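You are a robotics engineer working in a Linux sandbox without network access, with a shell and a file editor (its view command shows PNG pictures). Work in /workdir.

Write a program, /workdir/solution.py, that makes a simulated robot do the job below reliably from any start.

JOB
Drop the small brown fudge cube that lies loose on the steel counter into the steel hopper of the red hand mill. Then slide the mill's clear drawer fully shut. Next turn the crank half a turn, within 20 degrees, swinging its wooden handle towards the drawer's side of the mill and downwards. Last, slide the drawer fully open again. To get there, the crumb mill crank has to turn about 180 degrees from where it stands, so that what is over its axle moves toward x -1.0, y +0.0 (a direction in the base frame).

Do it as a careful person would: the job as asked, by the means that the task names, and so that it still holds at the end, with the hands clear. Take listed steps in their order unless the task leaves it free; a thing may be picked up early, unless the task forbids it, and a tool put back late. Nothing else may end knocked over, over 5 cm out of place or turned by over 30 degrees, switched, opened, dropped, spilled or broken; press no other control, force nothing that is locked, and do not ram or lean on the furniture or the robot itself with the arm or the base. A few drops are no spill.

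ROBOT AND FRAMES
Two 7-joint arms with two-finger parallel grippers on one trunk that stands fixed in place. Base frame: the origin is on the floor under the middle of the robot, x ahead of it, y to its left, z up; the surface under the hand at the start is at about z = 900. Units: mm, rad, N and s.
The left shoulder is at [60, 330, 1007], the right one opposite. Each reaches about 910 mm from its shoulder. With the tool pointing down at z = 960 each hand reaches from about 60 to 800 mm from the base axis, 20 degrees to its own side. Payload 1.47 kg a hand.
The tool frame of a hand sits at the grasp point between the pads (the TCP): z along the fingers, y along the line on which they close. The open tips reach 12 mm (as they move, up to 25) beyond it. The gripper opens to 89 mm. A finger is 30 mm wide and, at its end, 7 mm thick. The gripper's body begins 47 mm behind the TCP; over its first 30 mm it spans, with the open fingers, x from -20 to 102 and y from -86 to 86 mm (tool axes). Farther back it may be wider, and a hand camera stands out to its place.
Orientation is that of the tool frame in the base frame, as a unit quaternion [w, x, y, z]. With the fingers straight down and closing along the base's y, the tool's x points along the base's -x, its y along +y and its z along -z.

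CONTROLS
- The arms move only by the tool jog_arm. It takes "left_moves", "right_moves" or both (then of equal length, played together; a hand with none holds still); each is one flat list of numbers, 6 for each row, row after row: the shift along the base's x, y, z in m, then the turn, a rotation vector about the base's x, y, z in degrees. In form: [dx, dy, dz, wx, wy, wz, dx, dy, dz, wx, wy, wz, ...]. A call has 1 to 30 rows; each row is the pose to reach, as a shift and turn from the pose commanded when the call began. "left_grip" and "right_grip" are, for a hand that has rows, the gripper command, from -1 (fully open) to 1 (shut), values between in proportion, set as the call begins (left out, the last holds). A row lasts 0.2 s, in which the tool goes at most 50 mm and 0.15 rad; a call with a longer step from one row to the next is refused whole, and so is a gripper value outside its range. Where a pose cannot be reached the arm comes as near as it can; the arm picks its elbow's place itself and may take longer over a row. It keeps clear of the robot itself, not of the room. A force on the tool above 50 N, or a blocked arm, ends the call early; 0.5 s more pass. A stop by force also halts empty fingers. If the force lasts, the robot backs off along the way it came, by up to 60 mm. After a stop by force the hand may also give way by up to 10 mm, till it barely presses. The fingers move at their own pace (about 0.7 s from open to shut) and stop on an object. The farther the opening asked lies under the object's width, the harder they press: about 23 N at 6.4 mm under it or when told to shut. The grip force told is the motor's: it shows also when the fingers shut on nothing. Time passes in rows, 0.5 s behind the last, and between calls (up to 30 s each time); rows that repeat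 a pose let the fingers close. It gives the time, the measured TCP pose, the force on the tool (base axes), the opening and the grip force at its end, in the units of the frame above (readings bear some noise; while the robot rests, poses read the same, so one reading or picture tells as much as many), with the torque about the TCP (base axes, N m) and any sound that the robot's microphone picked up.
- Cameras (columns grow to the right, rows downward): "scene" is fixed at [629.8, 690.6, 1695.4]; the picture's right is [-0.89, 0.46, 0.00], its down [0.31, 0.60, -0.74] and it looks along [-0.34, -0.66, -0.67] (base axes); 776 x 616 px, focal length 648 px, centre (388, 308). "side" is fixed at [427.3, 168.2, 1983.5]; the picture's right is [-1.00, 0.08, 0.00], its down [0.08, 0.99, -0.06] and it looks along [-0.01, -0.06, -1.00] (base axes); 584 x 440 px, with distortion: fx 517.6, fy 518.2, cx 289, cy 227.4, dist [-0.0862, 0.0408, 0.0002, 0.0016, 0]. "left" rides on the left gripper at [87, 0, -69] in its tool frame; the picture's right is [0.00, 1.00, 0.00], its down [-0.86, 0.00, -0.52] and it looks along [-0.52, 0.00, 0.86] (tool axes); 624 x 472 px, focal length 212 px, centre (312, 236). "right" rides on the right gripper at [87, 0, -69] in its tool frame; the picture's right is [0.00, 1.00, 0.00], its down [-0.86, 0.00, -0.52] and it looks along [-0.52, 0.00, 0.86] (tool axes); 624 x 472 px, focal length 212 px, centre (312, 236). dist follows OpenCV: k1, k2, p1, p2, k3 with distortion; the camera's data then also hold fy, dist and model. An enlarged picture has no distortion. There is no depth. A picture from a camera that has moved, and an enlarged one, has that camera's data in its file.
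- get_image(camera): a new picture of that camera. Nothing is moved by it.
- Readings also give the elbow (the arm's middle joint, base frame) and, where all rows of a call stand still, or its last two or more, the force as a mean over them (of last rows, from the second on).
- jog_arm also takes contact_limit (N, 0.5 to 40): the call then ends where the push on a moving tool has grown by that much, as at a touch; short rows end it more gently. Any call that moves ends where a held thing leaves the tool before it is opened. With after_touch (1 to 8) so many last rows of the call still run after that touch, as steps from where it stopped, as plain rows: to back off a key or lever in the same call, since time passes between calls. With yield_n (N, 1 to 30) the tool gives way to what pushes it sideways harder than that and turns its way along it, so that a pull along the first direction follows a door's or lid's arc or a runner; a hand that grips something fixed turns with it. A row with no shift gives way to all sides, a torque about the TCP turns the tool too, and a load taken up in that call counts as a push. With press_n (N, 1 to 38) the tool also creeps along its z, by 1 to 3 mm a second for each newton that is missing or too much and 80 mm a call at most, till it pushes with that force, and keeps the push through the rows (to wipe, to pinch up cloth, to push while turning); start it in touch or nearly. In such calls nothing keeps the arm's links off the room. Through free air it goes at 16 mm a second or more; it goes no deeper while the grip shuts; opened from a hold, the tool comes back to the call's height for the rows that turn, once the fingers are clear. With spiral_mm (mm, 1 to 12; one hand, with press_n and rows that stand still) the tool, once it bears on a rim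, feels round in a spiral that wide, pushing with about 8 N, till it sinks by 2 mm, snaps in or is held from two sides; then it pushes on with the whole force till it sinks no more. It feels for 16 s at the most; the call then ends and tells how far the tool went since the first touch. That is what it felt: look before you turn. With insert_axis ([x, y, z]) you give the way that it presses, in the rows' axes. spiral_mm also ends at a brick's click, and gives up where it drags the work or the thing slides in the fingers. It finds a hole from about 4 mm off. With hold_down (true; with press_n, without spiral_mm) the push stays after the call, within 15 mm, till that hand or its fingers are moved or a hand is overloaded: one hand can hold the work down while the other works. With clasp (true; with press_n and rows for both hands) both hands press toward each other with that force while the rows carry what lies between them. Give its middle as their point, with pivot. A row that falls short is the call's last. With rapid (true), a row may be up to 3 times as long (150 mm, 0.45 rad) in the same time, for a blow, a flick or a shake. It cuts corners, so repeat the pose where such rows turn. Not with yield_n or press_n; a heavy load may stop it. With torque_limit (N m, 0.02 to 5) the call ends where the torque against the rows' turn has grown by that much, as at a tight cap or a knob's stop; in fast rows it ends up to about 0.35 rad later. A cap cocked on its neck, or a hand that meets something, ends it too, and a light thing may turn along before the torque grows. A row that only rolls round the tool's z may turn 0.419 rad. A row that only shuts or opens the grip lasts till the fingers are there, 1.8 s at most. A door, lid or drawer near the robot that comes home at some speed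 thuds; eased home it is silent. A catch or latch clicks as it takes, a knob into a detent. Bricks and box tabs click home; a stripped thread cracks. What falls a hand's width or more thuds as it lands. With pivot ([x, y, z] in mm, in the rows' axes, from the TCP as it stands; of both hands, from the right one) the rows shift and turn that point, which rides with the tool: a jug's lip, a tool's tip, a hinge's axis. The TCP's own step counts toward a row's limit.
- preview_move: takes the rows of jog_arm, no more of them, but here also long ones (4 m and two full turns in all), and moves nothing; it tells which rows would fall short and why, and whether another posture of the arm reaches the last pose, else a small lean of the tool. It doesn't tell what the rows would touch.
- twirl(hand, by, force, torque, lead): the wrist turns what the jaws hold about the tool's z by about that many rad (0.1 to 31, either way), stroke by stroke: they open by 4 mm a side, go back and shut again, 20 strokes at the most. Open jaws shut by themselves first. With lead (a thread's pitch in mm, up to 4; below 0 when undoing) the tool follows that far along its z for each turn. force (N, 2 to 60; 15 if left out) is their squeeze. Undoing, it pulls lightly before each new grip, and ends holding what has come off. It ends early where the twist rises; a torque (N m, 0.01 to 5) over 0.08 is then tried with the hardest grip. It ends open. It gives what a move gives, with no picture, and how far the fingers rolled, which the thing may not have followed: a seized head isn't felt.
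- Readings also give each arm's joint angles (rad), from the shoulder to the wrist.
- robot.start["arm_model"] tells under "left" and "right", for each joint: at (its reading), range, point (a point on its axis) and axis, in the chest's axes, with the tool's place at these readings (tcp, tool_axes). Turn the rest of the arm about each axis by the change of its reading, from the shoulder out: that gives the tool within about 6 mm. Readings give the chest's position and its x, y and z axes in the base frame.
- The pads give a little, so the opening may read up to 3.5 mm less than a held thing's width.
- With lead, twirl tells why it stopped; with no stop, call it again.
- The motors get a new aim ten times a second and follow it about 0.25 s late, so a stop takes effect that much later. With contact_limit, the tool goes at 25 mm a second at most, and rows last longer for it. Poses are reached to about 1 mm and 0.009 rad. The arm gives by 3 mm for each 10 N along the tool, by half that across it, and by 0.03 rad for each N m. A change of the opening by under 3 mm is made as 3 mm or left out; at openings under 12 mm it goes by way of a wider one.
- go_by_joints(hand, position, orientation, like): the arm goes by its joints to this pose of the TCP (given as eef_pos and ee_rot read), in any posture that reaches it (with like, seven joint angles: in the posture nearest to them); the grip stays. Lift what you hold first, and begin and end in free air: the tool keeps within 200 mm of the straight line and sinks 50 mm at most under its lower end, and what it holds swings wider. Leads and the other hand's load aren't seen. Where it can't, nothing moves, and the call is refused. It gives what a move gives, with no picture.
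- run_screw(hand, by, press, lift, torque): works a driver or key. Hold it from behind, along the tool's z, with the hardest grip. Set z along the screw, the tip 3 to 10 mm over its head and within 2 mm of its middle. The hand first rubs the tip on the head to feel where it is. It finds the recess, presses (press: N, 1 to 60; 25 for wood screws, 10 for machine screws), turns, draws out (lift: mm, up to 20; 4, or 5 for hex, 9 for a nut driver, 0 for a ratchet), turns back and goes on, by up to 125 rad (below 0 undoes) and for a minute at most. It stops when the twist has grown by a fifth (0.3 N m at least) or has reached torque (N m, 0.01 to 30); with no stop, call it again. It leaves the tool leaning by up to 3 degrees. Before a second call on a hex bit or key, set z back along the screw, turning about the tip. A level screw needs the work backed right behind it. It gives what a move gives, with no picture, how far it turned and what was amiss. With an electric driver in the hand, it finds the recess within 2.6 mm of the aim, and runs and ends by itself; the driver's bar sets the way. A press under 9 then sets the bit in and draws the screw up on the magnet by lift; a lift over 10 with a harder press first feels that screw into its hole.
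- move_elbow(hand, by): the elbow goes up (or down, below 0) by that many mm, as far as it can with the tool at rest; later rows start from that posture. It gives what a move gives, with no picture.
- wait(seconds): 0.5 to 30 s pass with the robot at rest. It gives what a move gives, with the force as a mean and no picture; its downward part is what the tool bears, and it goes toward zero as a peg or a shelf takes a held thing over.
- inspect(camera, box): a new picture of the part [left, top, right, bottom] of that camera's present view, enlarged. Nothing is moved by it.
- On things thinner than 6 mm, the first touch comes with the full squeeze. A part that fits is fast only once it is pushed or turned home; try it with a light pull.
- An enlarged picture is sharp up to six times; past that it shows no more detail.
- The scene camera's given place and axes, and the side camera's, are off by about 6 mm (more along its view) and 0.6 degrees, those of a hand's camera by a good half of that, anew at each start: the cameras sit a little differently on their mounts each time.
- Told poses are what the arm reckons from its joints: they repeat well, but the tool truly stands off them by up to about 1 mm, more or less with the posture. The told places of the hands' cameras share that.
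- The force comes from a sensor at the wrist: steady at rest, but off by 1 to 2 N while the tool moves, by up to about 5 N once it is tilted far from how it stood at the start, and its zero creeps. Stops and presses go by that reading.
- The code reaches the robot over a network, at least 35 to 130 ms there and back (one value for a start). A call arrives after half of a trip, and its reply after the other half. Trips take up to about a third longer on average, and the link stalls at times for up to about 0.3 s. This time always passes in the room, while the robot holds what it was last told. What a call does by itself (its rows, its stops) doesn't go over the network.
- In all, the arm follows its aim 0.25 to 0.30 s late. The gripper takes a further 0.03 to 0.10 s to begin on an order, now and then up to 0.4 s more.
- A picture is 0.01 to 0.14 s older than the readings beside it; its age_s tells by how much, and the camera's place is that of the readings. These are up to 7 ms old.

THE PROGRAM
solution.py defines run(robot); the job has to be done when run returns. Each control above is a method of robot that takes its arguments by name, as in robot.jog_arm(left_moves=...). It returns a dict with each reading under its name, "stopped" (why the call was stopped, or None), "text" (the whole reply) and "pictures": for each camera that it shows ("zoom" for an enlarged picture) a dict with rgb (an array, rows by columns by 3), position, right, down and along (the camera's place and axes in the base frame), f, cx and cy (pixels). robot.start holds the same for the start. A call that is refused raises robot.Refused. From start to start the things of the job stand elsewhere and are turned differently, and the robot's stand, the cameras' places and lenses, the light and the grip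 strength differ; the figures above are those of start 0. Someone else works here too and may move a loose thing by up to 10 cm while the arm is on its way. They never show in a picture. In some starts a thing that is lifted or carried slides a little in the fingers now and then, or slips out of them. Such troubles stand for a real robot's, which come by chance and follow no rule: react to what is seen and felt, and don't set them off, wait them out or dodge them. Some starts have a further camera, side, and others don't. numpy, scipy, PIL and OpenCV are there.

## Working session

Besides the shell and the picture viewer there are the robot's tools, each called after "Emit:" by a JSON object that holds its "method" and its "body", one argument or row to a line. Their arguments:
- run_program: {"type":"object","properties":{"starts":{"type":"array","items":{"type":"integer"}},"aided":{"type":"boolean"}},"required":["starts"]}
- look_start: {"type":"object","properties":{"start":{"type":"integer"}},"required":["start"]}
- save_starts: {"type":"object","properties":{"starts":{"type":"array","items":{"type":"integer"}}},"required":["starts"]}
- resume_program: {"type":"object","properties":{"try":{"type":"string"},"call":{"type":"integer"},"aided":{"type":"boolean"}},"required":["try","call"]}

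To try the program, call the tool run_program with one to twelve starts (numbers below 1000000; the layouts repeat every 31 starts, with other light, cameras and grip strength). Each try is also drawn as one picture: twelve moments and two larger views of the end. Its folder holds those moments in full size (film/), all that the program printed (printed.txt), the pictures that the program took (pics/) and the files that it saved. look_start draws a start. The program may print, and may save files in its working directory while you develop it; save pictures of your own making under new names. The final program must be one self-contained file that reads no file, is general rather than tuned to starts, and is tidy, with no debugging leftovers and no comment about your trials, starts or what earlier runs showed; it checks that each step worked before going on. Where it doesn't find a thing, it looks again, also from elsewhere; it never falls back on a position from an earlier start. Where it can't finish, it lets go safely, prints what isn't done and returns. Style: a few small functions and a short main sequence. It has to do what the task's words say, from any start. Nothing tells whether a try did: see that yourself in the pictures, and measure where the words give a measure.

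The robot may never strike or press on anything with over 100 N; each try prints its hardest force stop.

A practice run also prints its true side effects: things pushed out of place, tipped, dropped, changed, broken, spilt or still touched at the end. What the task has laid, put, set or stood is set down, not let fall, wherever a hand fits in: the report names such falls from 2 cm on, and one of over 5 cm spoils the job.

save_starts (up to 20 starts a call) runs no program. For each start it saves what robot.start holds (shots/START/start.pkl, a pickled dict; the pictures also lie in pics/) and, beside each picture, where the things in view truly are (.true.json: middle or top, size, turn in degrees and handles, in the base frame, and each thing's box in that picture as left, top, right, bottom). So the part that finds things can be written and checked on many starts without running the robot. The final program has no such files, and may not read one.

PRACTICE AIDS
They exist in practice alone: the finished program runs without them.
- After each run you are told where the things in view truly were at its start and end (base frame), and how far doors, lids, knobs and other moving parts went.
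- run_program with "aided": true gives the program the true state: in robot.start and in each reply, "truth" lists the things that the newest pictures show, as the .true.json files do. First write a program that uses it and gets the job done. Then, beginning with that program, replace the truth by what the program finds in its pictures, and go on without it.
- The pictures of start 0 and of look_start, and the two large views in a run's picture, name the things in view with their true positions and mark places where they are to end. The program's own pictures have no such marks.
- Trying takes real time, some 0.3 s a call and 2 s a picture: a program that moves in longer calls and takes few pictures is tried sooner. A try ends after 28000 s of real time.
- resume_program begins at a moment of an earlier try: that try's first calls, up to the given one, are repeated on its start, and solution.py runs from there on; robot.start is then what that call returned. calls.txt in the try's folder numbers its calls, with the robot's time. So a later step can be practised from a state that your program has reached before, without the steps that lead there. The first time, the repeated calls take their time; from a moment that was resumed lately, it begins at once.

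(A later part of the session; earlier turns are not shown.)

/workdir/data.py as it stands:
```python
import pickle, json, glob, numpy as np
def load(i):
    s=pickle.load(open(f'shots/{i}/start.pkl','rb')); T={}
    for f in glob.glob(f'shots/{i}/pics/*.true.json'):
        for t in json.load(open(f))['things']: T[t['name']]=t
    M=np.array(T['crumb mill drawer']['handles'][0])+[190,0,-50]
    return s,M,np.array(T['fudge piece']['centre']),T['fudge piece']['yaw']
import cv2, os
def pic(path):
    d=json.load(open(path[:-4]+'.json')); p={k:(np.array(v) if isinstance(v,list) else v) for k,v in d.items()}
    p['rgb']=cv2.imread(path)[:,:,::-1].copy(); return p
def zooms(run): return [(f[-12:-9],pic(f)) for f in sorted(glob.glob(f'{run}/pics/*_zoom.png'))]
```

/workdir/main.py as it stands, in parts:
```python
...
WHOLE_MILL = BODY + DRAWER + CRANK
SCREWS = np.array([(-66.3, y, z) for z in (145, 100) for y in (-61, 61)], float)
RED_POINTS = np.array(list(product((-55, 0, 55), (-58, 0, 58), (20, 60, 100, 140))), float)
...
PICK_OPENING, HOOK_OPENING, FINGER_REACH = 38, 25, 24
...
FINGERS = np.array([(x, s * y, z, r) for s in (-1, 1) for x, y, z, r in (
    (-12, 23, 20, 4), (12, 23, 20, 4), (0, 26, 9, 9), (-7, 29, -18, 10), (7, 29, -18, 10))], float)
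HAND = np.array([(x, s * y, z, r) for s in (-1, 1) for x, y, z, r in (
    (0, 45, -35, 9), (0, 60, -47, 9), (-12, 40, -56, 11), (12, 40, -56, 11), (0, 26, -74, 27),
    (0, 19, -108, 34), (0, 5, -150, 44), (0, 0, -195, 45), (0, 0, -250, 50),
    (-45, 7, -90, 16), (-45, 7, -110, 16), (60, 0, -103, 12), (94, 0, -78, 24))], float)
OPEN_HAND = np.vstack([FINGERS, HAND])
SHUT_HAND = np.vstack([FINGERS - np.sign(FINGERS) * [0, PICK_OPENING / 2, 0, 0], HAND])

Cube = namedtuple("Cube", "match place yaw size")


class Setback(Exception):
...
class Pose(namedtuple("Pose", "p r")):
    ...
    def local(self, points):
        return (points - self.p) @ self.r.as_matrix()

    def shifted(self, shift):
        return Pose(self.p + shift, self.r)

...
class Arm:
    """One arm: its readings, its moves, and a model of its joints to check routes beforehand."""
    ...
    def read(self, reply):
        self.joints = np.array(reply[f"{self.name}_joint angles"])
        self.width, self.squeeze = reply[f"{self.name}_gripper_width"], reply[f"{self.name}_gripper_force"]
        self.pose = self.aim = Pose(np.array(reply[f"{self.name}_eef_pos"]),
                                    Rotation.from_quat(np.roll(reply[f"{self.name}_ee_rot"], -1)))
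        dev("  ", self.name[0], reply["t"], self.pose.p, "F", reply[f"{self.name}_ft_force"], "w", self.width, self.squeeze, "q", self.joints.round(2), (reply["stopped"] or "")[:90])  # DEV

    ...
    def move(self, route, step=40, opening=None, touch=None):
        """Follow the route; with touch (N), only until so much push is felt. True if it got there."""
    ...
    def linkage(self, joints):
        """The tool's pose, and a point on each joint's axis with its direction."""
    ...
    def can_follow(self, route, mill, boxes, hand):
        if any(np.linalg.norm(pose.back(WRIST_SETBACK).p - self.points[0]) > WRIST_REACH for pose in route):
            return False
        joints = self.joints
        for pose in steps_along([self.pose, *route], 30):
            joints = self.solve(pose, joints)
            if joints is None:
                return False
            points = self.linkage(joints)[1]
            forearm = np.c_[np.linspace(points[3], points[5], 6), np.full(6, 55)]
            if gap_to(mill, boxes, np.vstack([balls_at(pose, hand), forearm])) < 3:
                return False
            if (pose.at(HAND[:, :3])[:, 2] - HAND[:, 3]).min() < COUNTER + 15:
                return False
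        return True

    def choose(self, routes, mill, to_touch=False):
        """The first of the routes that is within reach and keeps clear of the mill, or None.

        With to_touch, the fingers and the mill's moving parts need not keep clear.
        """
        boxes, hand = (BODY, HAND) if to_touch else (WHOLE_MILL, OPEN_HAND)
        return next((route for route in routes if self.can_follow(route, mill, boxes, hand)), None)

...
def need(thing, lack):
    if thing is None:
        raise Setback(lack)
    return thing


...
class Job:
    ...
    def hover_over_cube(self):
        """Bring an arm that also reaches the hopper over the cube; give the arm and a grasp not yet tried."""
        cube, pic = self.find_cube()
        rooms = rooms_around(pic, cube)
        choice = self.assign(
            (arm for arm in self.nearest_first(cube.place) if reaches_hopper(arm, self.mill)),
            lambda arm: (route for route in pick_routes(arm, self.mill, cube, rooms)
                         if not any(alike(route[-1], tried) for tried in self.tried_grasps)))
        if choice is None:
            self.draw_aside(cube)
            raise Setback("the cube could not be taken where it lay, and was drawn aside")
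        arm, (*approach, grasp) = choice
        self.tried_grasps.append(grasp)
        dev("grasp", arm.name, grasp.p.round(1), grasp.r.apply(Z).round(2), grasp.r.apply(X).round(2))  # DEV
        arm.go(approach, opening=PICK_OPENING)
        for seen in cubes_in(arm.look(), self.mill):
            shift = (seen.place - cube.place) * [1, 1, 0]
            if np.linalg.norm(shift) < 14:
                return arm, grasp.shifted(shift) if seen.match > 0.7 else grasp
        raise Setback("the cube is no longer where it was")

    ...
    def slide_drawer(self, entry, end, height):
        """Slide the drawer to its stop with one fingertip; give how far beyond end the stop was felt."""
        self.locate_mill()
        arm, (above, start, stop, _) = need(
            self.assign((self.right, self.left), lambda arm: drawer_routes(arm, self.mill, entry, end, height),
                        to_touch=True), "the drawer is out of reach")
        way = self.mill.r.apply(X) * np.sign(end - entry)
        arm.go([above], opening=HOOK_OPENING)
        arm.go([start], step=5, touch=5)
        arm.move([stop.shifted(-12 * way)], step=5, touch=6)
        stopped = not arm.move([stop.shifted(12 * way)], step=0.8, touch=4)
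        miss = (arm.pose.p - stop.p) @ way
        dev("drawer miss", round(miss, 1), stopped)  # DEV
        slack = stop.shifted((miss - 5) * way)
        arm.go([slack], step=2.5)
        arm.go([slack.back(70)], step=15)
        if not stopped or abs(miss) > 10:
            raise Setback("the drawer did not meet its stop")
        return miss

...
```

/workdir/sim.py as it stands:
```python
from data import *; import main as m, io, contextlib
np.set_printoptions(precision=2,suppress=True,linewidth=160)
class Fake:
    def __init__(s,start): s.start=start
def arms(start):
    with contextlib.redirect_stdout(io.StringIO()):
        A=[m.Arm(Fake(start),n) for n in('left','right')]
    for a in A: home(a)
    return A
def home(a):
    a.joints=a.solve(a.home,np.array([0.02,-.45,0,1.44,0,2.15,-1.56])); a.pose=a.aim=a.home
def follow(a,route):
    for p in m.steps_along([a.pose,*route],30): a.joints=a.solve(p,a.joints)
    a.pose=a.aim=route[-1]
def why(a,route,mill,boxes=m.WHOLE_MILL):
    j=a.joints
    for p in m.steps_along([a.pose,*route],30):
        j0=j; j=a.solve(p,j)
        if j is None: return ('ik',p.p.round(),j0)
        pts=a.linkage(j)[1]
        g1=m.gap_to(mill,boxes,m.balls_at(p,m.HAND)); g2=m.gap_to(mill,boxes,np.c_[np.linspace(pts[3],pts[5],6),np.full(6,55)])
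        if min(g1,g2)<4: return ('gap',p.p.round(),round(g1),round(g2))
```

View /workdir/v/a.png

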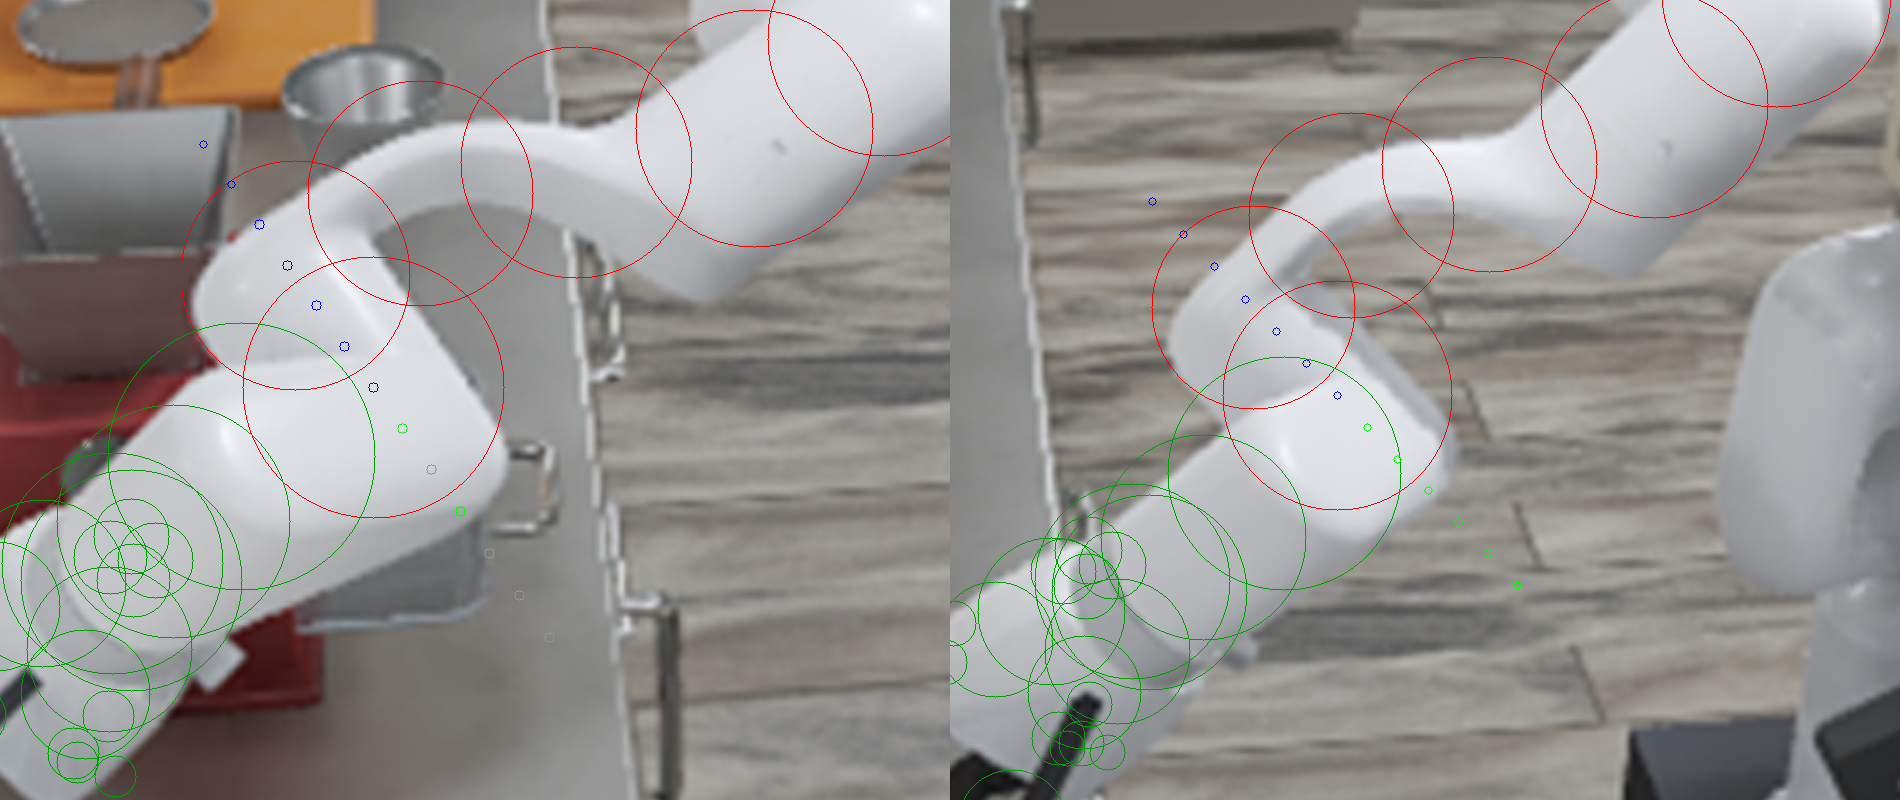

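```bash
cd /workdir; cp main.py main_v18.py; python - <<'E'
s=open('main.py').read()
s=s.replace('''SHUT_HAND = np.vstack([FINGERS - np.sign(FINGERS) * [0, PICK_OPENING / 2, 0, 0], HAND])
''','''SHUT_HAND = np.vstack([FINGERS - np.sign(FINGERS) * [0, PICK_OPENING / 2, 0, 0], HAND])

# The forearm as balls: (from the wrist along the fifth joint's axis, along the sixth's, radius).
FOREARM = np.array([(0, 0, 56), (0, -55, 50), (-60, -55, 48), (-120, -30, 50), (-190, 0, 56), (-260, 0, 56)], float)
''')
s=s.replace('''            points = self.linkage(joints)[1]
            forearm = np.c_[np.linspace(points[3], points[5], 6), np.full(6, 55)]
''','''            _, points, axes = self.linkage(joints)
            forearm = np.c_[points[5] + FOREARM[:, :2] @ axes[4:6], FOREARM[:, 2]]
''')
open('main.py','w').write(s)
E
cat > t22.py <<'E'
from sim import *
import re
for d in sorted(glob.glob('runs/01[347]_*')):
    st=int(d.split('start')[1]); s,M,C,yaw=load(st%31)
    L=open(d+'/log.txt').read()
    f=np.array([eval(x)[0] for x in re.findall(r'mill (\[\[.*\]\])',L)])
    print(st,(f[0,1:4]-M).round(1),f[0,4],(f[-1,1:4]-M).round(1),re.findall(r'drawer miss (\S+)',L))
for i in range(6):
    s,M,C,yaw=load(i)
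    for n in('left','right'):
        a=m.Arm(Fake(s),n); p=s['pictures'][n]
        print(i,n,a.pose.local(np.array(p['position'])).round(2),a.pose.r.inv().apply(p['along']).round(4),a.pose.r.inv().apply(p['right']).round(4),p['f'],p['cx'],p['cy'],a.width)
E
python t22.py; rm -f log.txt
```

```text
1 [ 5.2 -2.8  1.6] 0.62 [ 5.3 -3.5  2.2] ['-5.1', '-0.4']
11 [-2.1  2.7  0.8] -0.0 [-1.9  2.7  0.4] ['2.1', '-0.7']
13 [-5.2 -1.5  0.1] -0.74 [-5.5 -1.5 -0.2] ['6.0', '-0.6']
14 [-3.7  1.2  2.4] 0.0 [-4.6  1.3  2.4] ['4.3', '0.2']
16 [-3.  -1.7 -2.5] 0.34 [-2.6 -2.6 -1.6] ['3.8', '-0.0']
19 [-1.8  3.4  7.5] -0.02 [-1.9  3.8  7. ] ['1.8', '-0.6']
20 [ 0.1 -6.  -6.1] -0.71 [ 0.2 -5.7 -6. ] ['0.6', '0.7']
3 [-2.5  0.1  2. ] 0.42 [-2.9 -0.2  2.1] ['4.0', '1.7']
7 [-1.4  0.8  4.2] 0.23 [-2.   0.8  4.4] ['4.1', '3.4']
9 [ 1.4 -1.4  2. ] 0.2 [ 1.  -0.4  2.3] ['0.1', '-0.1']
31 [-4.7  8.5  5.5] 0.15 [-4.5  8.8  5.4] ['4.7', '-0.7']
33 [-3.7 -1.3  2.5] -0.33 [-3.9 -0.8  3. ] ['4.6', '0.4']
35 [-3.5  4.2  6. ] -0.13 [-3.2  4.   6. ] ['3.3', '-0.2']
36 [-5.  -0.1 -4.3] 0.09 [-4.4  0.3 -4.3] ['6.1', '1.7']
37 [-2.4  3.7  2.4] 0.04 [-2.3  3.9  2. ] ['3.2', '2.0']
38 [-4.5  0.9 -2.5] 0.15 [-4.4  0.7 -2.5] ['4.5', '0.1']
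39 [-1.4 -3.   0.4] -0.03 [-1.6 -2.6  0.4] ['1.5', '-0.1']
41 [-1.8  2.   0.5] -0.42 [-1.6  2.   0.2] ['0.8', '-1.5']
43 [-0.7 -2.   0. ] 0.23 [-0.5 -1.7 -0.3] ['0.8', '0.8']
46 [-2.3 -3.8 -9.1] 0.35 [-2.3 -3.  -8.6] ['3.6', '0.8']
48 [-1.8  1.4  4.3] -0.26 [-1.5  1.5  4.5] ['1.2', '-0.4']
49 [-0.4 -4.8 -2.3] -0.54 [-0.4 -4.8 -3. ] ['0.5', '-0.2']
100 [-0.3  4.6  5.2] -0.42 [-1.1  4.7  5.7] ['2.9', '0.0']
63 [ 0.6 -3.9 -1.8] 0.32 [ 0.7 -3.6 -1.4] ['-0.3', '0.6']
65 [-2.5  4.  -1.8] 0.11 [-2.3  4.3 -2.5] ['2.7', '1.1']
67 [-1.7  3.9  5.2] 0.07 [-2.   4.   4.7] ['1.4', '-0.0']
69 [-7.9  5.9  5.8] -0.54 [-7.   5.7  5.8] []
71 [-4.2  3.8  2. ] 0.08 [-4.2  3.4  2.1] ['4.8', '0.8']
75 [-0.8  2.2  4.6] -0.2 [-1.   2.2  4.8] []
76 [-7.8  4.3  5.1] 0.23 [-7.3  4.5  5.4] ['8.2', '0.8']
78 [-3.6  2.3  5.1] 0.03 [-3.6  1.7  5.5] ['4.0', '0.5']
79 [-3.  -1.5  4. ] -0.19 [-3.4 -0.3  4.2] ['3.4', '1.3']
81 [-1.1  1.7  0.7] -0.2 [-0.5  1.4  0.6] ['0.7', '0.0']
82 [-5.6 -0.3  2.9] 0.13 [-4.9 -1.4  2.7] ['5.9', '1.1']
0 left [ 86.7   0.6 -68.4] [-0.52  0.    0.86] [-0.  1. -0.] 212.4 312.0 236.0 88.8
0 right [ 87.8   -1.29 -69.9 ] [-0.52  0.    0.86] [-0.  1. -0.] 212.4 312.0 236.0 88.8
1 left [ 87.2  -0.2 -69. ] [-0.52 -0.    0.86] [-0.  1.  0.] 212.4 312.0 236.0 88.9
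1 right [ 85.4   -0.77 -69.7 ] [-0.52  0.    0.86] [ 0.  1. -0.] 212.4 312.0 236.0 88.9
2 left [ 87.9   -0.91 -68.  ] [-0.52  0.    0.86] [ 0.  1. -0.] 212.4 312.0 236.0 88.9
2 right [ 85.9    0.75 -69.8 ] [-0.52  0.    0.86] [ 0.  1. -0.] 212.4 312.0 236.0 88.9
3 left [ 86.3    0.35 -68.9 ] [-0.52  0.    0.86] [ 0.  1. -0.] 212.4 312.0 236.0 88.9
3 right [ 87.44  -0.44 -69.72] [-0.52  0.    0.86] [ 0.  1. -0.] 212.4 312.0 236.0 88.9
4 left [ 86.     0.51 -68.8 ] [-0.52 -0.    0.86] [-0.  1.  0.] 212.4 312.0 236.0 88.8
4 right [ 88.06   0.5  -69.98] [-0.52 -0.    0.86] [-0.  1.  0.] 212.4 312.0 236.0 88.8
5 left [ 87.2    0.23 -68.6 ] [-0.52  0.    0.86] [0. 1. 0.] 212.4 312.0 236.0 88.7
5 right [ 86.36  -1.39 -70.08] [-0.52 -0.    0.86] [-0.  1.  0.] 212.4 312.0 236.0 88.7
```

```bash
cd /workdir; cat > t23.py <<'E'
from sim import *
ims=[]
for i in (0,3,7,12):
    s,M,C,yaw=load(i)
    ims.append(np.hstack([s['pictures'][n]['rgb'][:,:,::-1] for n in ('left','right')]))
cv2.imwrite('v/a.png',np.vstack([np.hstack(ims[:1]),np.hstack(ims[1:2]),ims[2]]))
E
python t23.py
```

```text
(no output)
```

View /workdir/v/a.png

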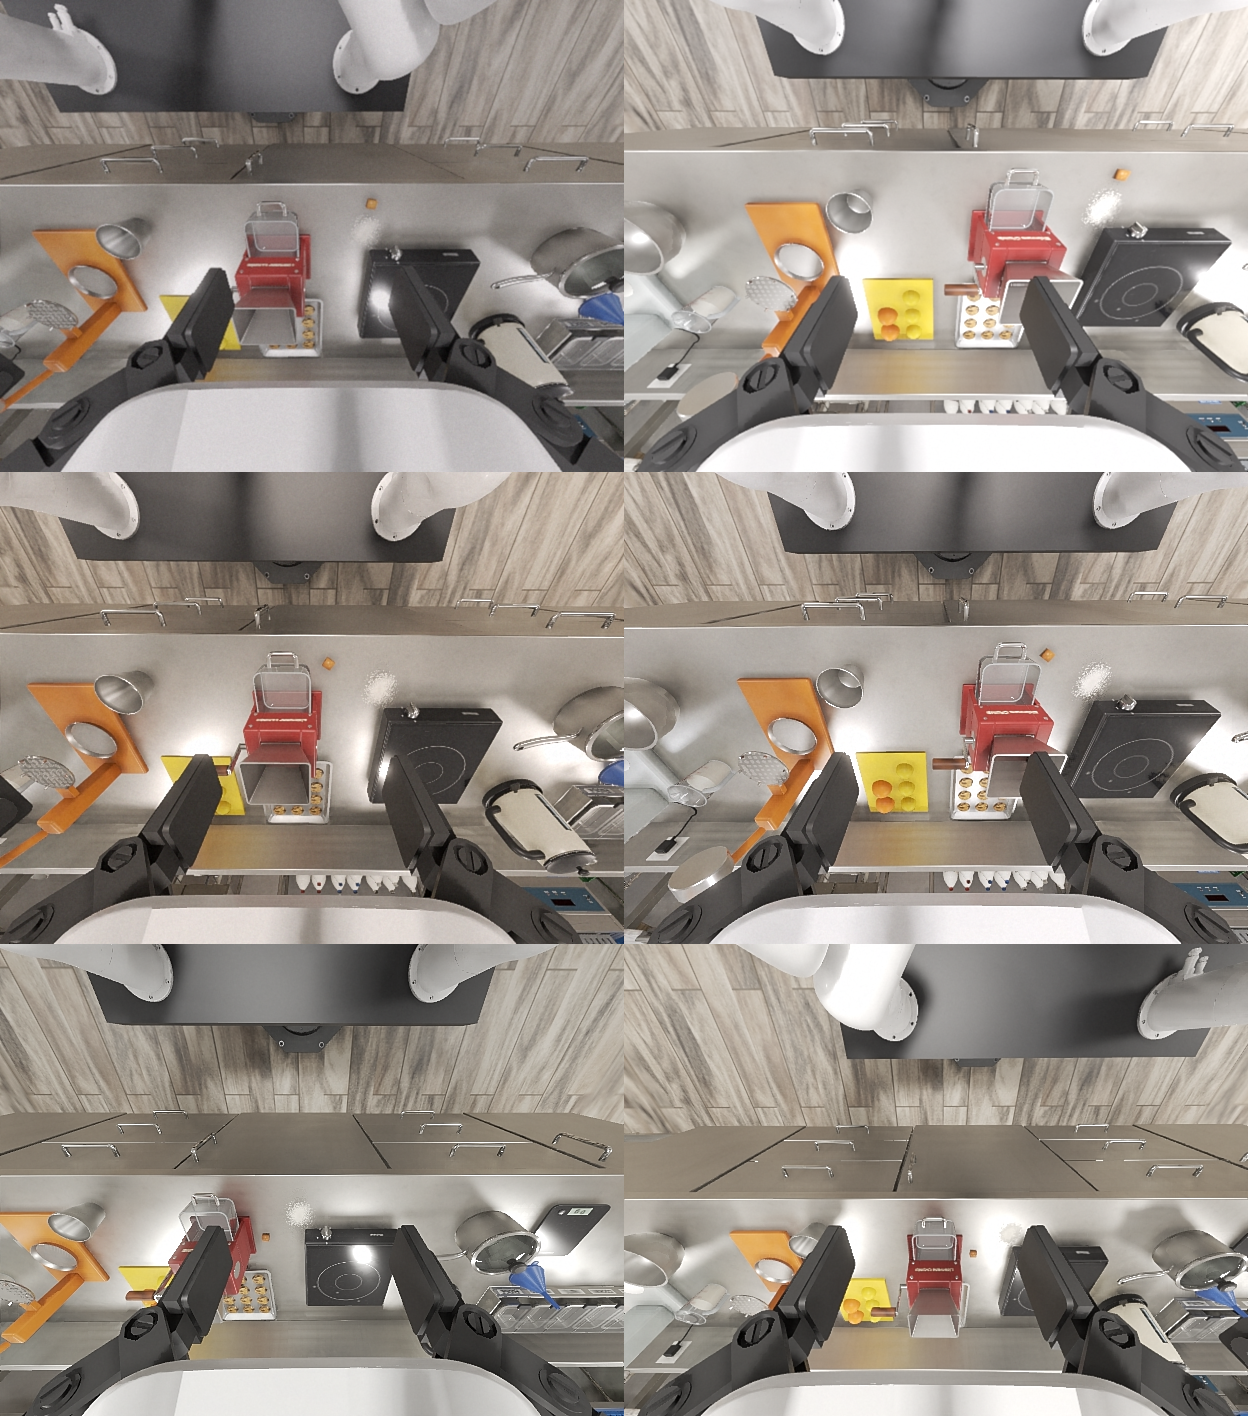

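```bash
cd /workdir; python - <<'E'
s=open('main.py').read()
s=s.replace("SCREWS = np.array([(-66.3, y, z) for z in (145, 100) for y in (-61, 61)], float)","SCREWS = np.array([(-68.5, y, z) for z in (146.5, 101.5) for y in (-61, 61)])")
s=s.replace('''            if np.linalg.norm(shift) < 14:
                return arm, grasp.shifted(shift) if seen.match > 0.7 else grasp
''','''            if np.linalg.norm(shift) < 20:
                grasp = grasp.shifted(shift) if seen.match > 0.7 else grasp
                need(arm.choose([[grasp]], self.mill, to_touch=True), "the arm would come too near the mill")
                return arm, grasp
''')
s=s.replace('''        arm.move([stop.shifted(-12 * way)], step=5, touch=6)
        stopped = not arm.move([stop.shifted(12 * way)], step=0.8, touch=4)
''','''        arm.move([stop.shifted(-14 * way)], step=5, touch=6)
        stopped = not arm.move([stop.shifted(17 * way)], step=0.8, touch=4)
''')
s=s.replace("if not stopped or abs(miss) > 10:","if not stopped or abs(miss) > 14:")
open('main.py','w').write(s)
E
cp main.py solution.py; cat t13.py; (time python t13.py 1 far) 2>&1 | tail -40
```

```text
from t12 import *
rng=np.random.default_rng(int(sys.argv[1])); jobs=[]
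if sys.argv[2]=='near':
    for k in range(40):
        M=np.array([rng.choice([480,530,580,630]),rng.choice([-80,20,70,120]),900.])
        rel=[rng.uniform(-100,100),rng.uniform(94,120),8] if k%2 else [rng.uniform(-190,-90),rng.uniform(76,100),8]
        jobs.append((M,M+rel,rng.uniform(0,90)))
elif sys.argv[2]=='tight':
    for k in range(40):
        M=np.array([rng.choice([480,530,580,630]),rng.choice([-80,20,70,120]),900.]) if k%5 else np.array([730,-230,900.])
        rel=[[rng.uniform(-85,85),rng.uniform(92,100),8],[rng.uniform(-190,-93),rng.uniform(72,85),8],[rng.uniform(-105,-92),rng.uniform(72,90),8],[rng.uniform(92,110),rng.uniform(20,95),8]][k%4]
        jobs.append((M,M+rel,rng.uniform(0,90)))
elif sys.argv[2]=='seven':
    for k in range(40):
        M=np.array([730,-230,900.]); a=rng.uniform(-0.3,np.pi+0.3); d=rng.uniform(50,100)
        jobs.append((M,M+[5+d*np.cos(a),130+d*np.sin(a),8],rng.uniform(0,90)))
else:
    for k in range(40):
        M=np.array([rng.choice([630,680,730]),rng.choice([-230,-180,-130,-80,-30,20,120,170]),900.])
        jobs.append((M,M+[rng.uniform(-190,100),rng.uniform(120,250),8],rng.uniform(0,90)))
with Pool(2) as p:
    for r in p.starmap(plan,jobs): print(r)
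[ 730. -180.] [-73. 146.] 24 right z[ 0. -0. -1.] x[-0.4   0.92 -0.  ] roll0 skew-0 carry [ 0.37  0.08 -0.93] 0.3s
[630. 120.] [-109.  183.] 88 left z[ 0.  0. -1.] x[-0.03 -1.   -0.  ] roll0 skew0 carry [ 0.24 -0.09 -0.97] 1.0s
[730. 170.] [ 20. 190.] 25 left z[ 0.16  0.07 -0.98] x[-0.89 -0.41 -0.17] roll0 skew0 carry [ 0.36 -0.09 -0.93] 0.3s
[ 730. -180.] [ 91. 187.] 10 right z[ 0.76 -0.07 -0.64] x[ 0.64 -0.06  0.77] roll-0 skew-16 carry [ 0.37  0.08 -0.93] 1.0s
[680. -30.] [ 35. 200.] 83 left z[ 0.17 -0.02 -0.98] x[ 0.98 -0.13  0.17] roll-0 skew0 carry [ 0.43 -0.25 -0.87] 1.1s
[ 680. -230.] [-37. 180.] 6 right z[ 0.  0. -1.] x[-1.  -0.1 -0. ] roll0 skew0 carry [ 0.26  0.04 -0.97] 0.7s
[680.  20.] [ 57. 197.] 23 left z[ 0.07 -0.16 -0.98] x[ 0.39 -0.9   0.17] roll0 skew-0 carry [ 0.34 -0.17 -0.93] 0.2s
[680. 120.] [-42. 186.] 68 left z[-0.  0. -1.] x[ 0.93 -0.38 -0.  ] roll0 skew0 carry [ 0.25 -0.08 -0.97] 1.0s
[ 630. -180.] [ 48. 209.] 71 right z[ 0.32 -0.11 -0.94] x[-0.89  0.31 -0.34] roll-0 skew-0 carry [ 0.25  0.07 -0.97] 2.5s
[ 730. -180.] [ 43. 145.] 7 right z[ 0.53 -0.23 -0.81] x[0.84 0.28 0.47] roll20 skew0 carry [ 0.37  0.08 -0.93] 0.3s
[630. 120.] [ 60. 234.] 42 left z[-0.  0. -1.] x[ 0.68 -0.74 -0.  ] roll0 skew0 carry [ 0.24 -0.09 -0.97] 1.0s
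[ 680. -130.] [-188.  204.] 65 right z[-0. -0. -1.] x[ 0.43  0.9  -0.  ] roll0 skew-0 carry [ 0.25  0.08 -0.97] 2.3s
[680. 120.] [-108.  148.] 58 left z[-0.09 -0.15 -0.98] x[-0.53 -0.83  0.17] roll0 skew0 carry [ 0.25 -0.08 -0.97] 1.0s
[730. 120.] [ 89. 140.] 43 left z[ 0.34 -0.36 -0.87] x[ 0.6  -0.63  0.5 ] roll0 skew0 carry [ 0.48 -0.15 -0.87] 1.0s
[680. 170.] [-67. 197.] 2 left z[-0. -0. -1.] x[ 1.    0.04 -0.  ] roll0 skew0 carry [ 0.25 -0.06 -0.97] 1.0s
[680.  20.] [ 77. 227.] 80 left z[ 0.17 -0.03 -0.98] x[ 0.97 -0.18  0.17] roll0 skew0 carry [ 0.34 -0.17 -0.93] 0.2s
[630.  20.] [-119.  220.] 19 left z[-0.  0. -1.] x[ 0.33 -0.95 -0.  ] roll0 skew0 carry [ 0.23 -0.12 -0.97] 1.1s
[730. 120.] [-172.  227.] 15 left z[-0.  0. -1.] x[ 0.26 -0.97 -0.  ] roll0 skew-0 carry [ 0.48 -0.15 -0.87] 1.0s
[630. -80.] [-98. 210.] 16 left z[-0.  0. -1.] x[ 0.28 -0.96 -0.  ] roll0 skew0 carry [ 0.41 -0.29 -0.87] 1.1s
[680. -80.] [-188.  154.] 38 left z[ 0.21 -0.27 -0.94] x[ 0.58 -0.74  0.34] roll-0 skew-0 carry [ 0.42 -0.28 -0.87] 1.4s
[ 680. -230.] [ -6. 169.] 65 right z[ 0.16 -0.07 -0.98] x[-0.89  0.41 -0.17] roll0 skew0 carry [ 0.26  0.04 -0.97] 0.8s
[680.  20.] [-65. 233.] 57 left z[ 0.  0. -1.] x[-0.55 -0.84 -0.  ] roll0 skew0 carry [ 0.34 -0.17 -0.93] 0.3s
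[630. 120.] [-91. 191.] 18 left z[ 0.  0. -1.] x[-0.95 -0.3  -0.  ] roll0 skew0 carry [ 0.24 -0.09 -0.97] 0.9s
[730. 170.] [-119.  153.] 7 left z[-0. -0. -1.] x[ 0.99  0.11 -0.  ] roll-0 skew0 carry [ 0.36 -0.09 -0.93] 0.2s
[ 730. -130.] [ 31. 211.] 12 right z[ 0.49  0.1  -0.87] x[-0.85 -0.17 -0.5 ] roll0 skew0 carry [ 0.36  0.11 -0.93] 1.4s
[630. -80.] [-68. 206.] 41 left z[-0.  0. -1.] x[ 0.66 -0.75 -0.  ] roll0 skew0 carry [ 0.41 -0.29 -0.87] 1.1s
[630. -30.] [ 54. 214.] 33 left z[-0.  0. -1.] x[ 0.54 -0.84 -0.  ] roll0 skew-0 carry [ 0.32 -0.2  -0.93] 0.2s
[630. -80.] [-83. 134.] 18 left z[ 0.2  -0.61 -0.77] x[ 0.24 -0.73  0.64] roll0 skew0 carry [ 0.41 -0.29 -0.87] 1.2s
[ 680. -130.] [-99. 161.] 52 right z[-0. -0. -1.] x[ 0.62  0.79 -0.  ] roll0 skew0 carry [ 0.25  0.08 -0.97] 2.4s
[630. 170.] [ 35. 223.] 68 left z[ 0.  0. -1.] x[-0.37 -0.93 -0.  ] roll-0 skew0 carry [ 0.25 -0.07 -0.97] 1.0s
[730. -30.] [ 76. 210.] 45 DRAG left z[ 0.3  -0.17 -0.94] x[ 0.81 -0.47  0.34] 2.5s
[ 680. -230.] [-48. 148.] 12 right z[ 0.04 -0.17 -0.98] x[-0.2   0.96 -0.17] roll-0 skew0 carry [ 0.26  0.04 -0.97] 0.8s
[730. -30.] [ 38. 158.] 69 right z[ 0.76 -0.06 -0.64] x[ 0.64 -0.05  0.77] roll0 skew16 carry [ 0.46  0.2  -0.87] 2.4s
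[730. -30.] [-147.  245.] 36 right z[ 0.28  0.2  -0.94] x[0.76 0.55 0.34] roll0 skew0 carry [ 0.46  0.2  -0.87] 2.4s
[ 730. -130.] [ 56. 136.] 66 right z[ 0.59 -0.26 -0.77] x[ 0.7  -0.31  0.64] roll0 skew0 carry [ 0.36  0.11 -0.93] 1.3s
[ 730. -180.] [-76. 150.] 76 right z[-0. -0. -1.] x[ 0.25  0.97 -0.  ] roll0 skew-0 carry [ 0.37  0.08 -0.93] 0.3s

real	0m24.253s
user	0m45.755s
sys	0m0.080s
```

```bash
cd /workdir; (python t13.py 2 seven; python t13.py 3 tight) 2>&1 | cut -c1-150; rm -f log.txt
```

```text
[ 730. -230.] [ 56. 171.] 73 right z[ 0.48 -0.14 -0.87] x[-0.83  0.25 -0.5 ] roll0 skew-0 carry [ 0.37  0.06 -0.93] 0.2s
[ 730. -230.] [ 85. 134.] 66 right z[ 0.7  -0.32 -0.64] x[ 0.59 -0.27  0.77] roll0 skew0 carry [ 0.37  0.06 -0.93] 0.2s
[ 730. -230.] [ 54. 151.] 25 right z[ 0.44 -0.18 -0.88] x[-0.29  0.9  -0.32] roll20 skew-0 carry [ 0.37  0.06 -0.93] 0.3s
[ 730. -230.] [-38. 195.] 14 right z[ 0.17  0.04 -0.98] x[0.96 0.23 0.17] roll-0 skew-0 carry [ 0.37  0.06 -0.93] 0.2s
[ 730. -230.] [ 26. 211.] 38 right z[ 0.37  0.08 -0.93] x[0.7  0.63 0.34] roll10 skew0 carry [ 0.37  0.06 -0.93] 0.3s
[ 730. -230.] [-42. 216.] 61 right z[ 0.08  0.15 -0.98] x[0.47 0.87 0.17] roll0 skew-0 carry [ 0.37  0.06 -0.93] 0.2s
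[ 730. -230.] [ 28. 185.] 31 right z[ 0.43  0.26 -0.87] x[0.74 0.45 0.5 ] roll0 skew0 carry [ 0.37  0.06 -0.93] 0.3s
[ 730. -230.] [  1. 224.] 70 right z[ 0.32 -0.12 -0.94] x[-0.88  0.32 -0.34] roll0 skew-0 carry [ 0.37  0.06 -0.93] 0.2s
[ 730. -230.] [ 66. 205.] 42 right z[ 0.47 -0.04 -0.88] x[-0.55  0.77 -0.32] roll20 skew-0 carry [ 0.37  0.06 -0.93] 0.3s
[ 730. -230.] [-32. 171.] 9 right z[ 0.17  0.03 -0.98] x[0.97 0.16 0.17] roll0 skew0 carry [ 0.37  0.06 -0.93] 0.2s
[ 730. -230.] [ 90. 171.] 61 right z[ 0.67 -0.37 -0.64] x[ 0.56 -0.31  0.77] roll0 skew0 carry [ 0.37  0.06 -0.93] 0.3s
[ 730. -230.] [-74. 151.] 37 right z[ 0. -0. -1.] x[-0.6  0.8 -0. ] roll0 skew0 carry [ 0.37  0.06 -0.93] 0.2s
[ 730. -230.] [  0. 210.] 78 right z[ 0.33 -0.07 -0.94] x[-0.92  0.2  -0.34] roll0 skew-0 carry [ 0.37  0.06 -0.93] 0.2s
[ 730. -230.] [ 27. 222.] 55 right z[ 0.37 -0.06 -0.93] x[-0.74  0.58 -0.34] roll10 skew0 carry [ 0.37  0.06 -0.93] 0.3s
[ 730. -230.] [-66. 155.] 62 right z[-0. -0. -1.] x[ 0.46  0.89 -0.  ] roll0 skew0 carry [ 0.37  0.06 -0.93] 0.2s
[ 730. -230.] [ 48. 193.] 19 right z[ 0.61  0.21 -0.77] x[0.72 0.26 0.64] roll0 skew0 carry [ 0.37  0.06 -0.93] 0.3s
[ 730. -230.] [ 57. 134.] 63 right z[ 0.57 -0.29 -0.77] x[ 0.68 -0.35  0.64] roll-0 skew-0 carry [ 0.37  0.06 -0.93] 0.2s
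[ 730. -230.] [ 20. 224.] 75 right z[ 0.48 -0.13 -0.87] x[-0.84  0.22 -0.5 ] roll0 skew0 carry [ 0.37  0.06 -0.93] 0.2s
[ 730. -230.] [ 46. 220.] 53 right z[ 0.49 -0.18 -0.85] x[-0.64  0.59 -0.49] roll10 skew-0 carry [ 0.37  0.06 -0.93] 0.3s
[ 730. -230.] [-54. 168.] 18 right z[ 0.17  0.05 -0.98] x[0.94 0.3  0.17] roll-0 skew0 carry [ 0.37  0.06 -0.93] 0.2s
[ 730. -230.] [ 61. 150.] 54 right z[ 0.52 -0.37 -0.77] x[ 0.62 -0.45  0.64] roll0 skew0 carry [ 0.37  0.06 -0.93] 0.2s
[ 730. -230.] [ 56. 136.] 75 right z[ 0.44 -0.27 -0.85] x[-0.86  0.14 -0.49] roll-10 skew-0 carry [ 0.37  0.06 -0.93] 0.2s
[ 730. -230.] [ 77. 135.] 44 right z[ 0.56 -0.32 -0.77] x[ 0.66 -0.38  0.64] roll0 skew16 carry [ 0.37  0.06 -0.93] 0.3s
[ 730. -230.] [-28. 198.] 84 right z[ 0.17 -0.02 -0.98] x[-0.98  0.1  -0.17] roll0 skew0 carry [ 0.37  0.06 -0.93] 0.2s
[ 730. -230.] [-58. 177.] 56 right z[ 0.1   0.14 -0.98] x[0.56 0.81 0.17] roll-0 skew0 carry [ 0.37  0.06 -0.93] 0.2s
[ 730. -230.] [  3. 228.] 20 right z[ 0.32  0.12 -0.94] x[0.88 0.33 0.34] roll0 skew0 carry [ 0.37  0.06 -0.93] 0.2s
[ 730. -230.] [-46. 189.] 4 right z[ 0.17  0.01 -0.98] x[0.98 0.06 0.17] roll0 skew0 carry [ 0.37  0.06 -0.93] 0.2s
[ 730. -230.] [ 72. 200.] 71 right z[ 0.61 -0.21 -0.77] x[ 0.72 -0.25  0.64] roll0 skew0 carry [ 0.37  0.06 -0.93] 0.2s
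[ 730. -230.] [ 68. 114.] 1 right z[ 0.46 -0.45 -0.77] x[ 0.55 -0.53  0.64] roll0 skew-45 carry [ 0.37  0.06 -0.93] 0.2s
[ 730. -230.] [-47. 149.] 5 right z[ 0.17  0.02 -0.98] x[-0.09  1.   -0.  ] roll10 skew-0 carry [ 0.37  0.06 -0.93] 0.2s
[ 730. -230.] [-65. 113.] 29 right z[ 0.16 -0.3  -0.94] x[-0.45  0.82 -0.34] roll0 skew-0 carry [ 0.37  0.06 -0.93] 0.2s
[ 730. -230.] [ 74. 122.] 33 right z[ 0.48 -0.42 -0.77] x[ 0.58 -0.5   0.64] roll0 skew16 carry [ 0.37  0.06 -0.93] 0.2s
[ 730. -230.] [  1. 180.] 13 right z[ 0.33  0.08 -0.94] x[-0.91 -0.22 -0.34] roll0 skew0 carry [ 0.37  0.06 -0.93] 0.3s
[ 730. -230.] [ 69. 164.] 27 right z[ 0.44 -0.16 -0.88] x[-0.33  0.89 -0.32] roll20 skew0 carry [ 0.37  0.06 -0.93] 0.3s
[ 730. -230.] [-21. 189.] 82 right z[ 0.17 -0.02 -0.98] x[-0.97  0.14 -0.17] roll-0 skew-0 carry [ 0.37  0.06 -0.93] 0.2s
[ 730. -230.] [-47. 122.] 19 right z[ 0.11 -0.32 -0.94] x[-0.3   0.89 -0.34] roll0 skew0 carry [ 0.37  0.06 -0.93] 0.2s
[ 730. -230.] [-16. 216.] 6 right z[ 0.34  0.03 -0.94] x[0.93 0.09 0.34] roll0 skew-0 carry [ 0.37  0.06 -0.93] 0.2s
[ 730. -230.] [ 72. 158.] 60 right z[ 0.56 -0.32 -0.77] x[ 0.66 -0.38  0.64] roll0 skew0 carry [ 0.37  0.06 -0.93] 0.2s
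[ 730. -230.] [-88. 136.] 71 right z[-0. -0. -1.] x[ 0.32  0.95 -0.  ] roll0 skew0 carry [ 0.37  0.06 -0.93] 0.2s
[ 730. -230.] [103. 120.] 55 right z[ 0.63 -0.44 -0.64] x[ 0.53 -0.37  0.77] roll0 skew0 carry [ 0.37  0.06 -0.93] 0.2s
[ 730. -230.] [-70.  94.] 66 right z[ 0.18 -0.47 -0.87] x[-0.31  0.81 -0.5 ] roll0 skew45 carry [ 0.37  0.06 -0.93] 0.2s
[480. -80.] [-148.   80.] 63 DRAG right z[ 0.15  0.09 -0.98] x[-0.01  1.    0.09] 0.7s
[630.  20.] [-93.  83.] 3 DRAG left z[-0.   -0.64 -0.77] x[ 1. -0.  0.] 0.9s
[530.  70.] [97. 76.] 65 DRAG left z[-0.25 -0.43 -0.87] x[ 0.87 -0.5  -0.  ] 0.4s
[580. -80.] [56. 97.] 76 DRAG left z[-0.   -0.64 -0.77] x[ 0.87 -0.38  0.32] 0.8s
[ 730. -230.] [-176.   81.] 36 DRAG right z[-0. -0. -1.] x[ 0.  1. -0.] 0.2s
[480.  70.] [-98.  89.] 15 left z[ 0.12 -0.64 -0.75] x[-0.12 -0.76  0.63] roll-10 skew-16 carry [ 0.  0. -1.] 0.2s
[630. 120.] [99. 26.] 17 none 3.5s
[580. -80.] [61. 93.] 49 DRAG left z[-0.   -0.64 -0.77] x[ 0.87 -0.38  0.32] 0.8s
[630.  70.] [-154.   80.] 18 DRAG left z[ 0.34 -0.   -0.94] x[0.47 0.87 0.17] 0.9s
[ 730. -230.] [-95.  79.] 18 DRAG right z[ 0.43 -0.25 -0.87] x[0.81 0.53 0.25] 0.3s
[480.  70.] [101.  27.] 49 none 0.8s
[480. 120.] [11. 98.] 43 DRAG left z[-0.32 -0.56 -0.77] x[ 0.87 -0.5  -0.  ] 0.8s
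[630.  20.] [-159.   80.] 64 DRAG left z[ 0.34 -0.   -0.94] x[0.47 0.87 0.17] 0.9s
[630. -80.] [-101.   76.] 13 DRAG right z[ 0.43 -0.25 -0.87] x[0.81 0.53 0.25] 1.3s
[ 730. -230.] [99. 70.] 80 none 0.8s
[630. 120.] [-61.  96.] 48 left z[ 0.22 -0.73 -0.64] x[ 0.18 -0.62  0.77] roll-0 skew-32 carry [ 0.24 -0.09 -0.97] 1.0s
[530. -80.] [-108.   75.] 28 DRAG right z[ 0.43 -0.25 -0.87] x[0.81 0.53 0.25] 0.4s
[630.  20.] [-103.   80.] 87 DRAG left z[-0.   -0.5  -0.87] x[ 1. -0. -0.] 0.8s
[530. -80.] [104.  61.] 51 DRAG left z[-0.   -0.64 -0.77] x[-0.   -0.77  0.64] 0.8s
[ 730. -230.] [28. 95.] 77 none 0.8s
[480.  70.] [-155.   81.] 12 DRAG left z[-0. -0. -1.] x[ 0.  1. -0.] 0.3s
[580. -80.] [-96.  75.] 65 DRAG right z[ 0.43 -0.25 -0.87] x[0.81 0.53 0.25] 0.8s
[580. -80.] [96. 61.] 15 DRAG left z[-0.   -0.64 -0.77] x[ 0.    0.77 -0.64] 1.1s
[480.  70.] [68. 99.] 66 left z[-0.2  -0.46 -0.87] x[ 0.35  0.79 -0.5 ] roll-0 skew0 carry [-0. -0. -1.] 0.1s
[ 730. -230.] [-125.   77.] 30 DRAG right z[ 0.43 -0.25 -0.87] x[0.81 0.53 0.25] 0.3s
[530.  20.] [-94.  90.] 18 left z[ 0.03 -0.8  -0.6 ] x[ 0.45 -0.53  0.72] roll20 skew0 carry [ 0.22 -0.14 -0.97] 1.8s
[580.  70.] [106.  88.] 45 left z[-0.13 -0.36 -0.93] x[ 0.71  0.62 -0.34] roll10 skew0 carry [ 0.23 -0.12 -0.97] 1.1s
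[530.  70.] [10. 94.] 12 DRAG left z[-0.32 -0.56 -0.77] x[ 0.87 -0.5  -0.  ] 0.4s
[630. -80.] [-140.   77.] 19 DRAG right z[ 0.15  0.09 -0.98] x[-0.01  1.    0.09] 1.2s
[ 730. -230.] [-97.  85.] 17 DRAG right z[ 0.25 -0.43 -0.87] x[ 0.87  0.5  -0.  ] 0.3s
[580. 120.] [98. 55.] 38 DRAG left z[-0.   -0.64 -0.77] x[ 1. -0.  0.] 1.1s
[480. 120.] [-65. 100.] 61 left z[ 0.04 -0.76 -0.64] x[ 0.03 -0.64  0.77] roll-0 skew32 carry [ 0.  0. -1.] 0.2s
[480.  70.] [-151.   80.] 20 DRAG left z[ 0.09  0.15 -0.98] x[-0.01  0.99  0.15] 0.4s
[530.  70.] [-96.  83.] 27 DRAG left z[-0.   -0.5  -0.87] x[ 1. -0. -0.] 0.4s
[ 730. -230.] [98. 80.] 86 none 0.8s
[630. -80.] [-73.  98.] 86 left z[ 0.32 -0.2  -0.93] x[ 0.12  0.98 -0.16] roll20 skew-0 carry [ 0.41 -0.29 -0.87] 1.2s
[630.  20.] [-133.   75.] 16 DRAG left z[ 0.43 -0.25 -0.87] x[0.81 0.53 0.25] 0.9s
[580. 120.] [-103.   74.] 5 DRAG left z[ 0.56 -0.32 -0.77] x[0.76 0.56 0.32] 1.1s
[630. 120.] [102.  59.] 88 DRAG left z[-0.   -0.64 -0.77] x[ 1. -0.  0.] 3.1s
```

Emit:
{"method": "resume_program", "body": {
  "try": "runs/017_start69",
  "call": 35
}}

```text
start 69: the program ran to its end; ended at 299 s after 113 calls; force stops 0; side effects: none; picture: runs/022_start69/film.png
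truly, at the start (base frame, mm): fudge piece middle [735.0, -100.0, 908.0], turned 87.0 degrees; crumb mill hopper top [730.0, -230.0, 1065.0], turned -90.0 degrees; crumb mill drawer middle [626.0, -230.0, 939.0], slid to 90.0 (shut 0.0, open 90.0); crumb mill crank middle [730.0, -244.0, 1036.0], turned to 0.0 degrees (shut 0.0, open 360.0)
truly, at the end (base frame, mm): crumb mill hopper top [730.0, -230.0, 1065.0], turned -90.0 degrees; crumb mill drawer middle [626.0, -230.0, 939.0], slid to 89.9 (shut 0.0, open 90.0); crumb mill crank middle [731.0, -244.0, 1024.0], turned to 193.5 degrees (shut 0.0, open 360.0)
truly, parts that move: crumb mill drawer slides from 0 (shut) to 90 (open) mm: 90 at the start, -0 to 90 on the way, 89.9 at the end; crumb mill crank turns from 0 (shut) to 360 (open) degrees: 0 at the start, 0 to 193.5 on the way, 193.5 at the end; induction plate heat dial turns from 210 (shut) to 0 (open) degrees: 210 at the start, 210 to 210 on the way, 210 at the end; citrus press lever turns from 80 (shut) to 0 (open) degrees: 80 at the start, 80 to 80 on the way, 80 at the end; whisk drawer slides from 0 (shut) to 595 (open) mm: 0 at the start, 0 to 0 on the way, 0 at the end
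feed_hopper: the arm would come too near the mill
feed_hopper: the cube could not be taken where it lay, and was drawn aside
feed_hopper: the arm would come too near the mill
open_drawer: the right arm was stopped on its way
Done.
```

Emit:
{"method": "resume_program", "body": {
  "try": "runs/017_start75",
  "call": 23
}}

```text
start 75: the program ran to its end; ended at 193 s after 70 calls; force stops 0; side effects: none; picture: runs/023_start75/film.png
truly, at the start (base frame, mm): fudge piece middle [351.0, 164.0, 908.0], turned -172.0 degrees; crumb mill hopper top [530.0, 70.0, 1065.0], turned -90.0 degrees; crumb mill drawer middle [426.0, 70.0, 939.0], slid to 90.0 (shut 0.0, open 90.0); crumb mill crank middle [530.0, 56.0, 1036.0], turned to 0.0 degrees (shut 0.0, open 360.0); crumb mill middle [530.0, 70.0, 1017.0], turned -90.0 degrees
truly, at the end (base frame, mm): fudge piece middle [544.0, 79.0, 1072.0], turned 0.0 degrees; crumb mill hopper top [530.0, 70.0, 1065.0], turned -90.0 degrees; crumb mill drawer middle [426.0, 70.0, 939.0], slid to 90.0 (shut 0.0, open 90.0); crumb mill crank middle [530.0, 56.0, 1024.0], turned to 176.5 degrees (shut 0.0, open 360.0); juice beaker middle [428.0, -300.0, 937.0], turned 180.0 degrees; citrus press lever middle [665.0, -490.0, 1280.0], turned to 80.0 degrees (shut 80.0, open 0.0); induction plate heat dial middle [489.0, 390.0, 937.0], turned to 210.0 degrees (shut 210.0, open 0.0)
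truly, parts that move: crumb mill drawer slides from 0 (shut) to 90 (open) mm: 90 at the start, -0 to 90 on the way, 90 at the end; crumb mill crank turns from 0 (shut) to 360 (open) degrees: 0 at the start, 0 to 176.5 on the way, 176.5 at the end; induction plate heat dial turns from 210 (shut) to 0 (open) degrees: 210 at the start, 210 to 210 on the way, 210 at the end; citrus press lever turns from 80 (shut) to 0 (open) degrees: 80 at the start, 80 to 80 on the way, 80 at the end; sugar cupboard door turns from 0 (shut) to 110 (open) degrees: 0 at the start, 0 to 0 on the way, 0 at the end; whisk drawer slides from 0 (shut) to 595 (open) mm: 0 at the start, 0 to 0 on the way, 0 at the end
feed_hopper: the cube could not be taken where it lay, and was drawn aside
Done.
```

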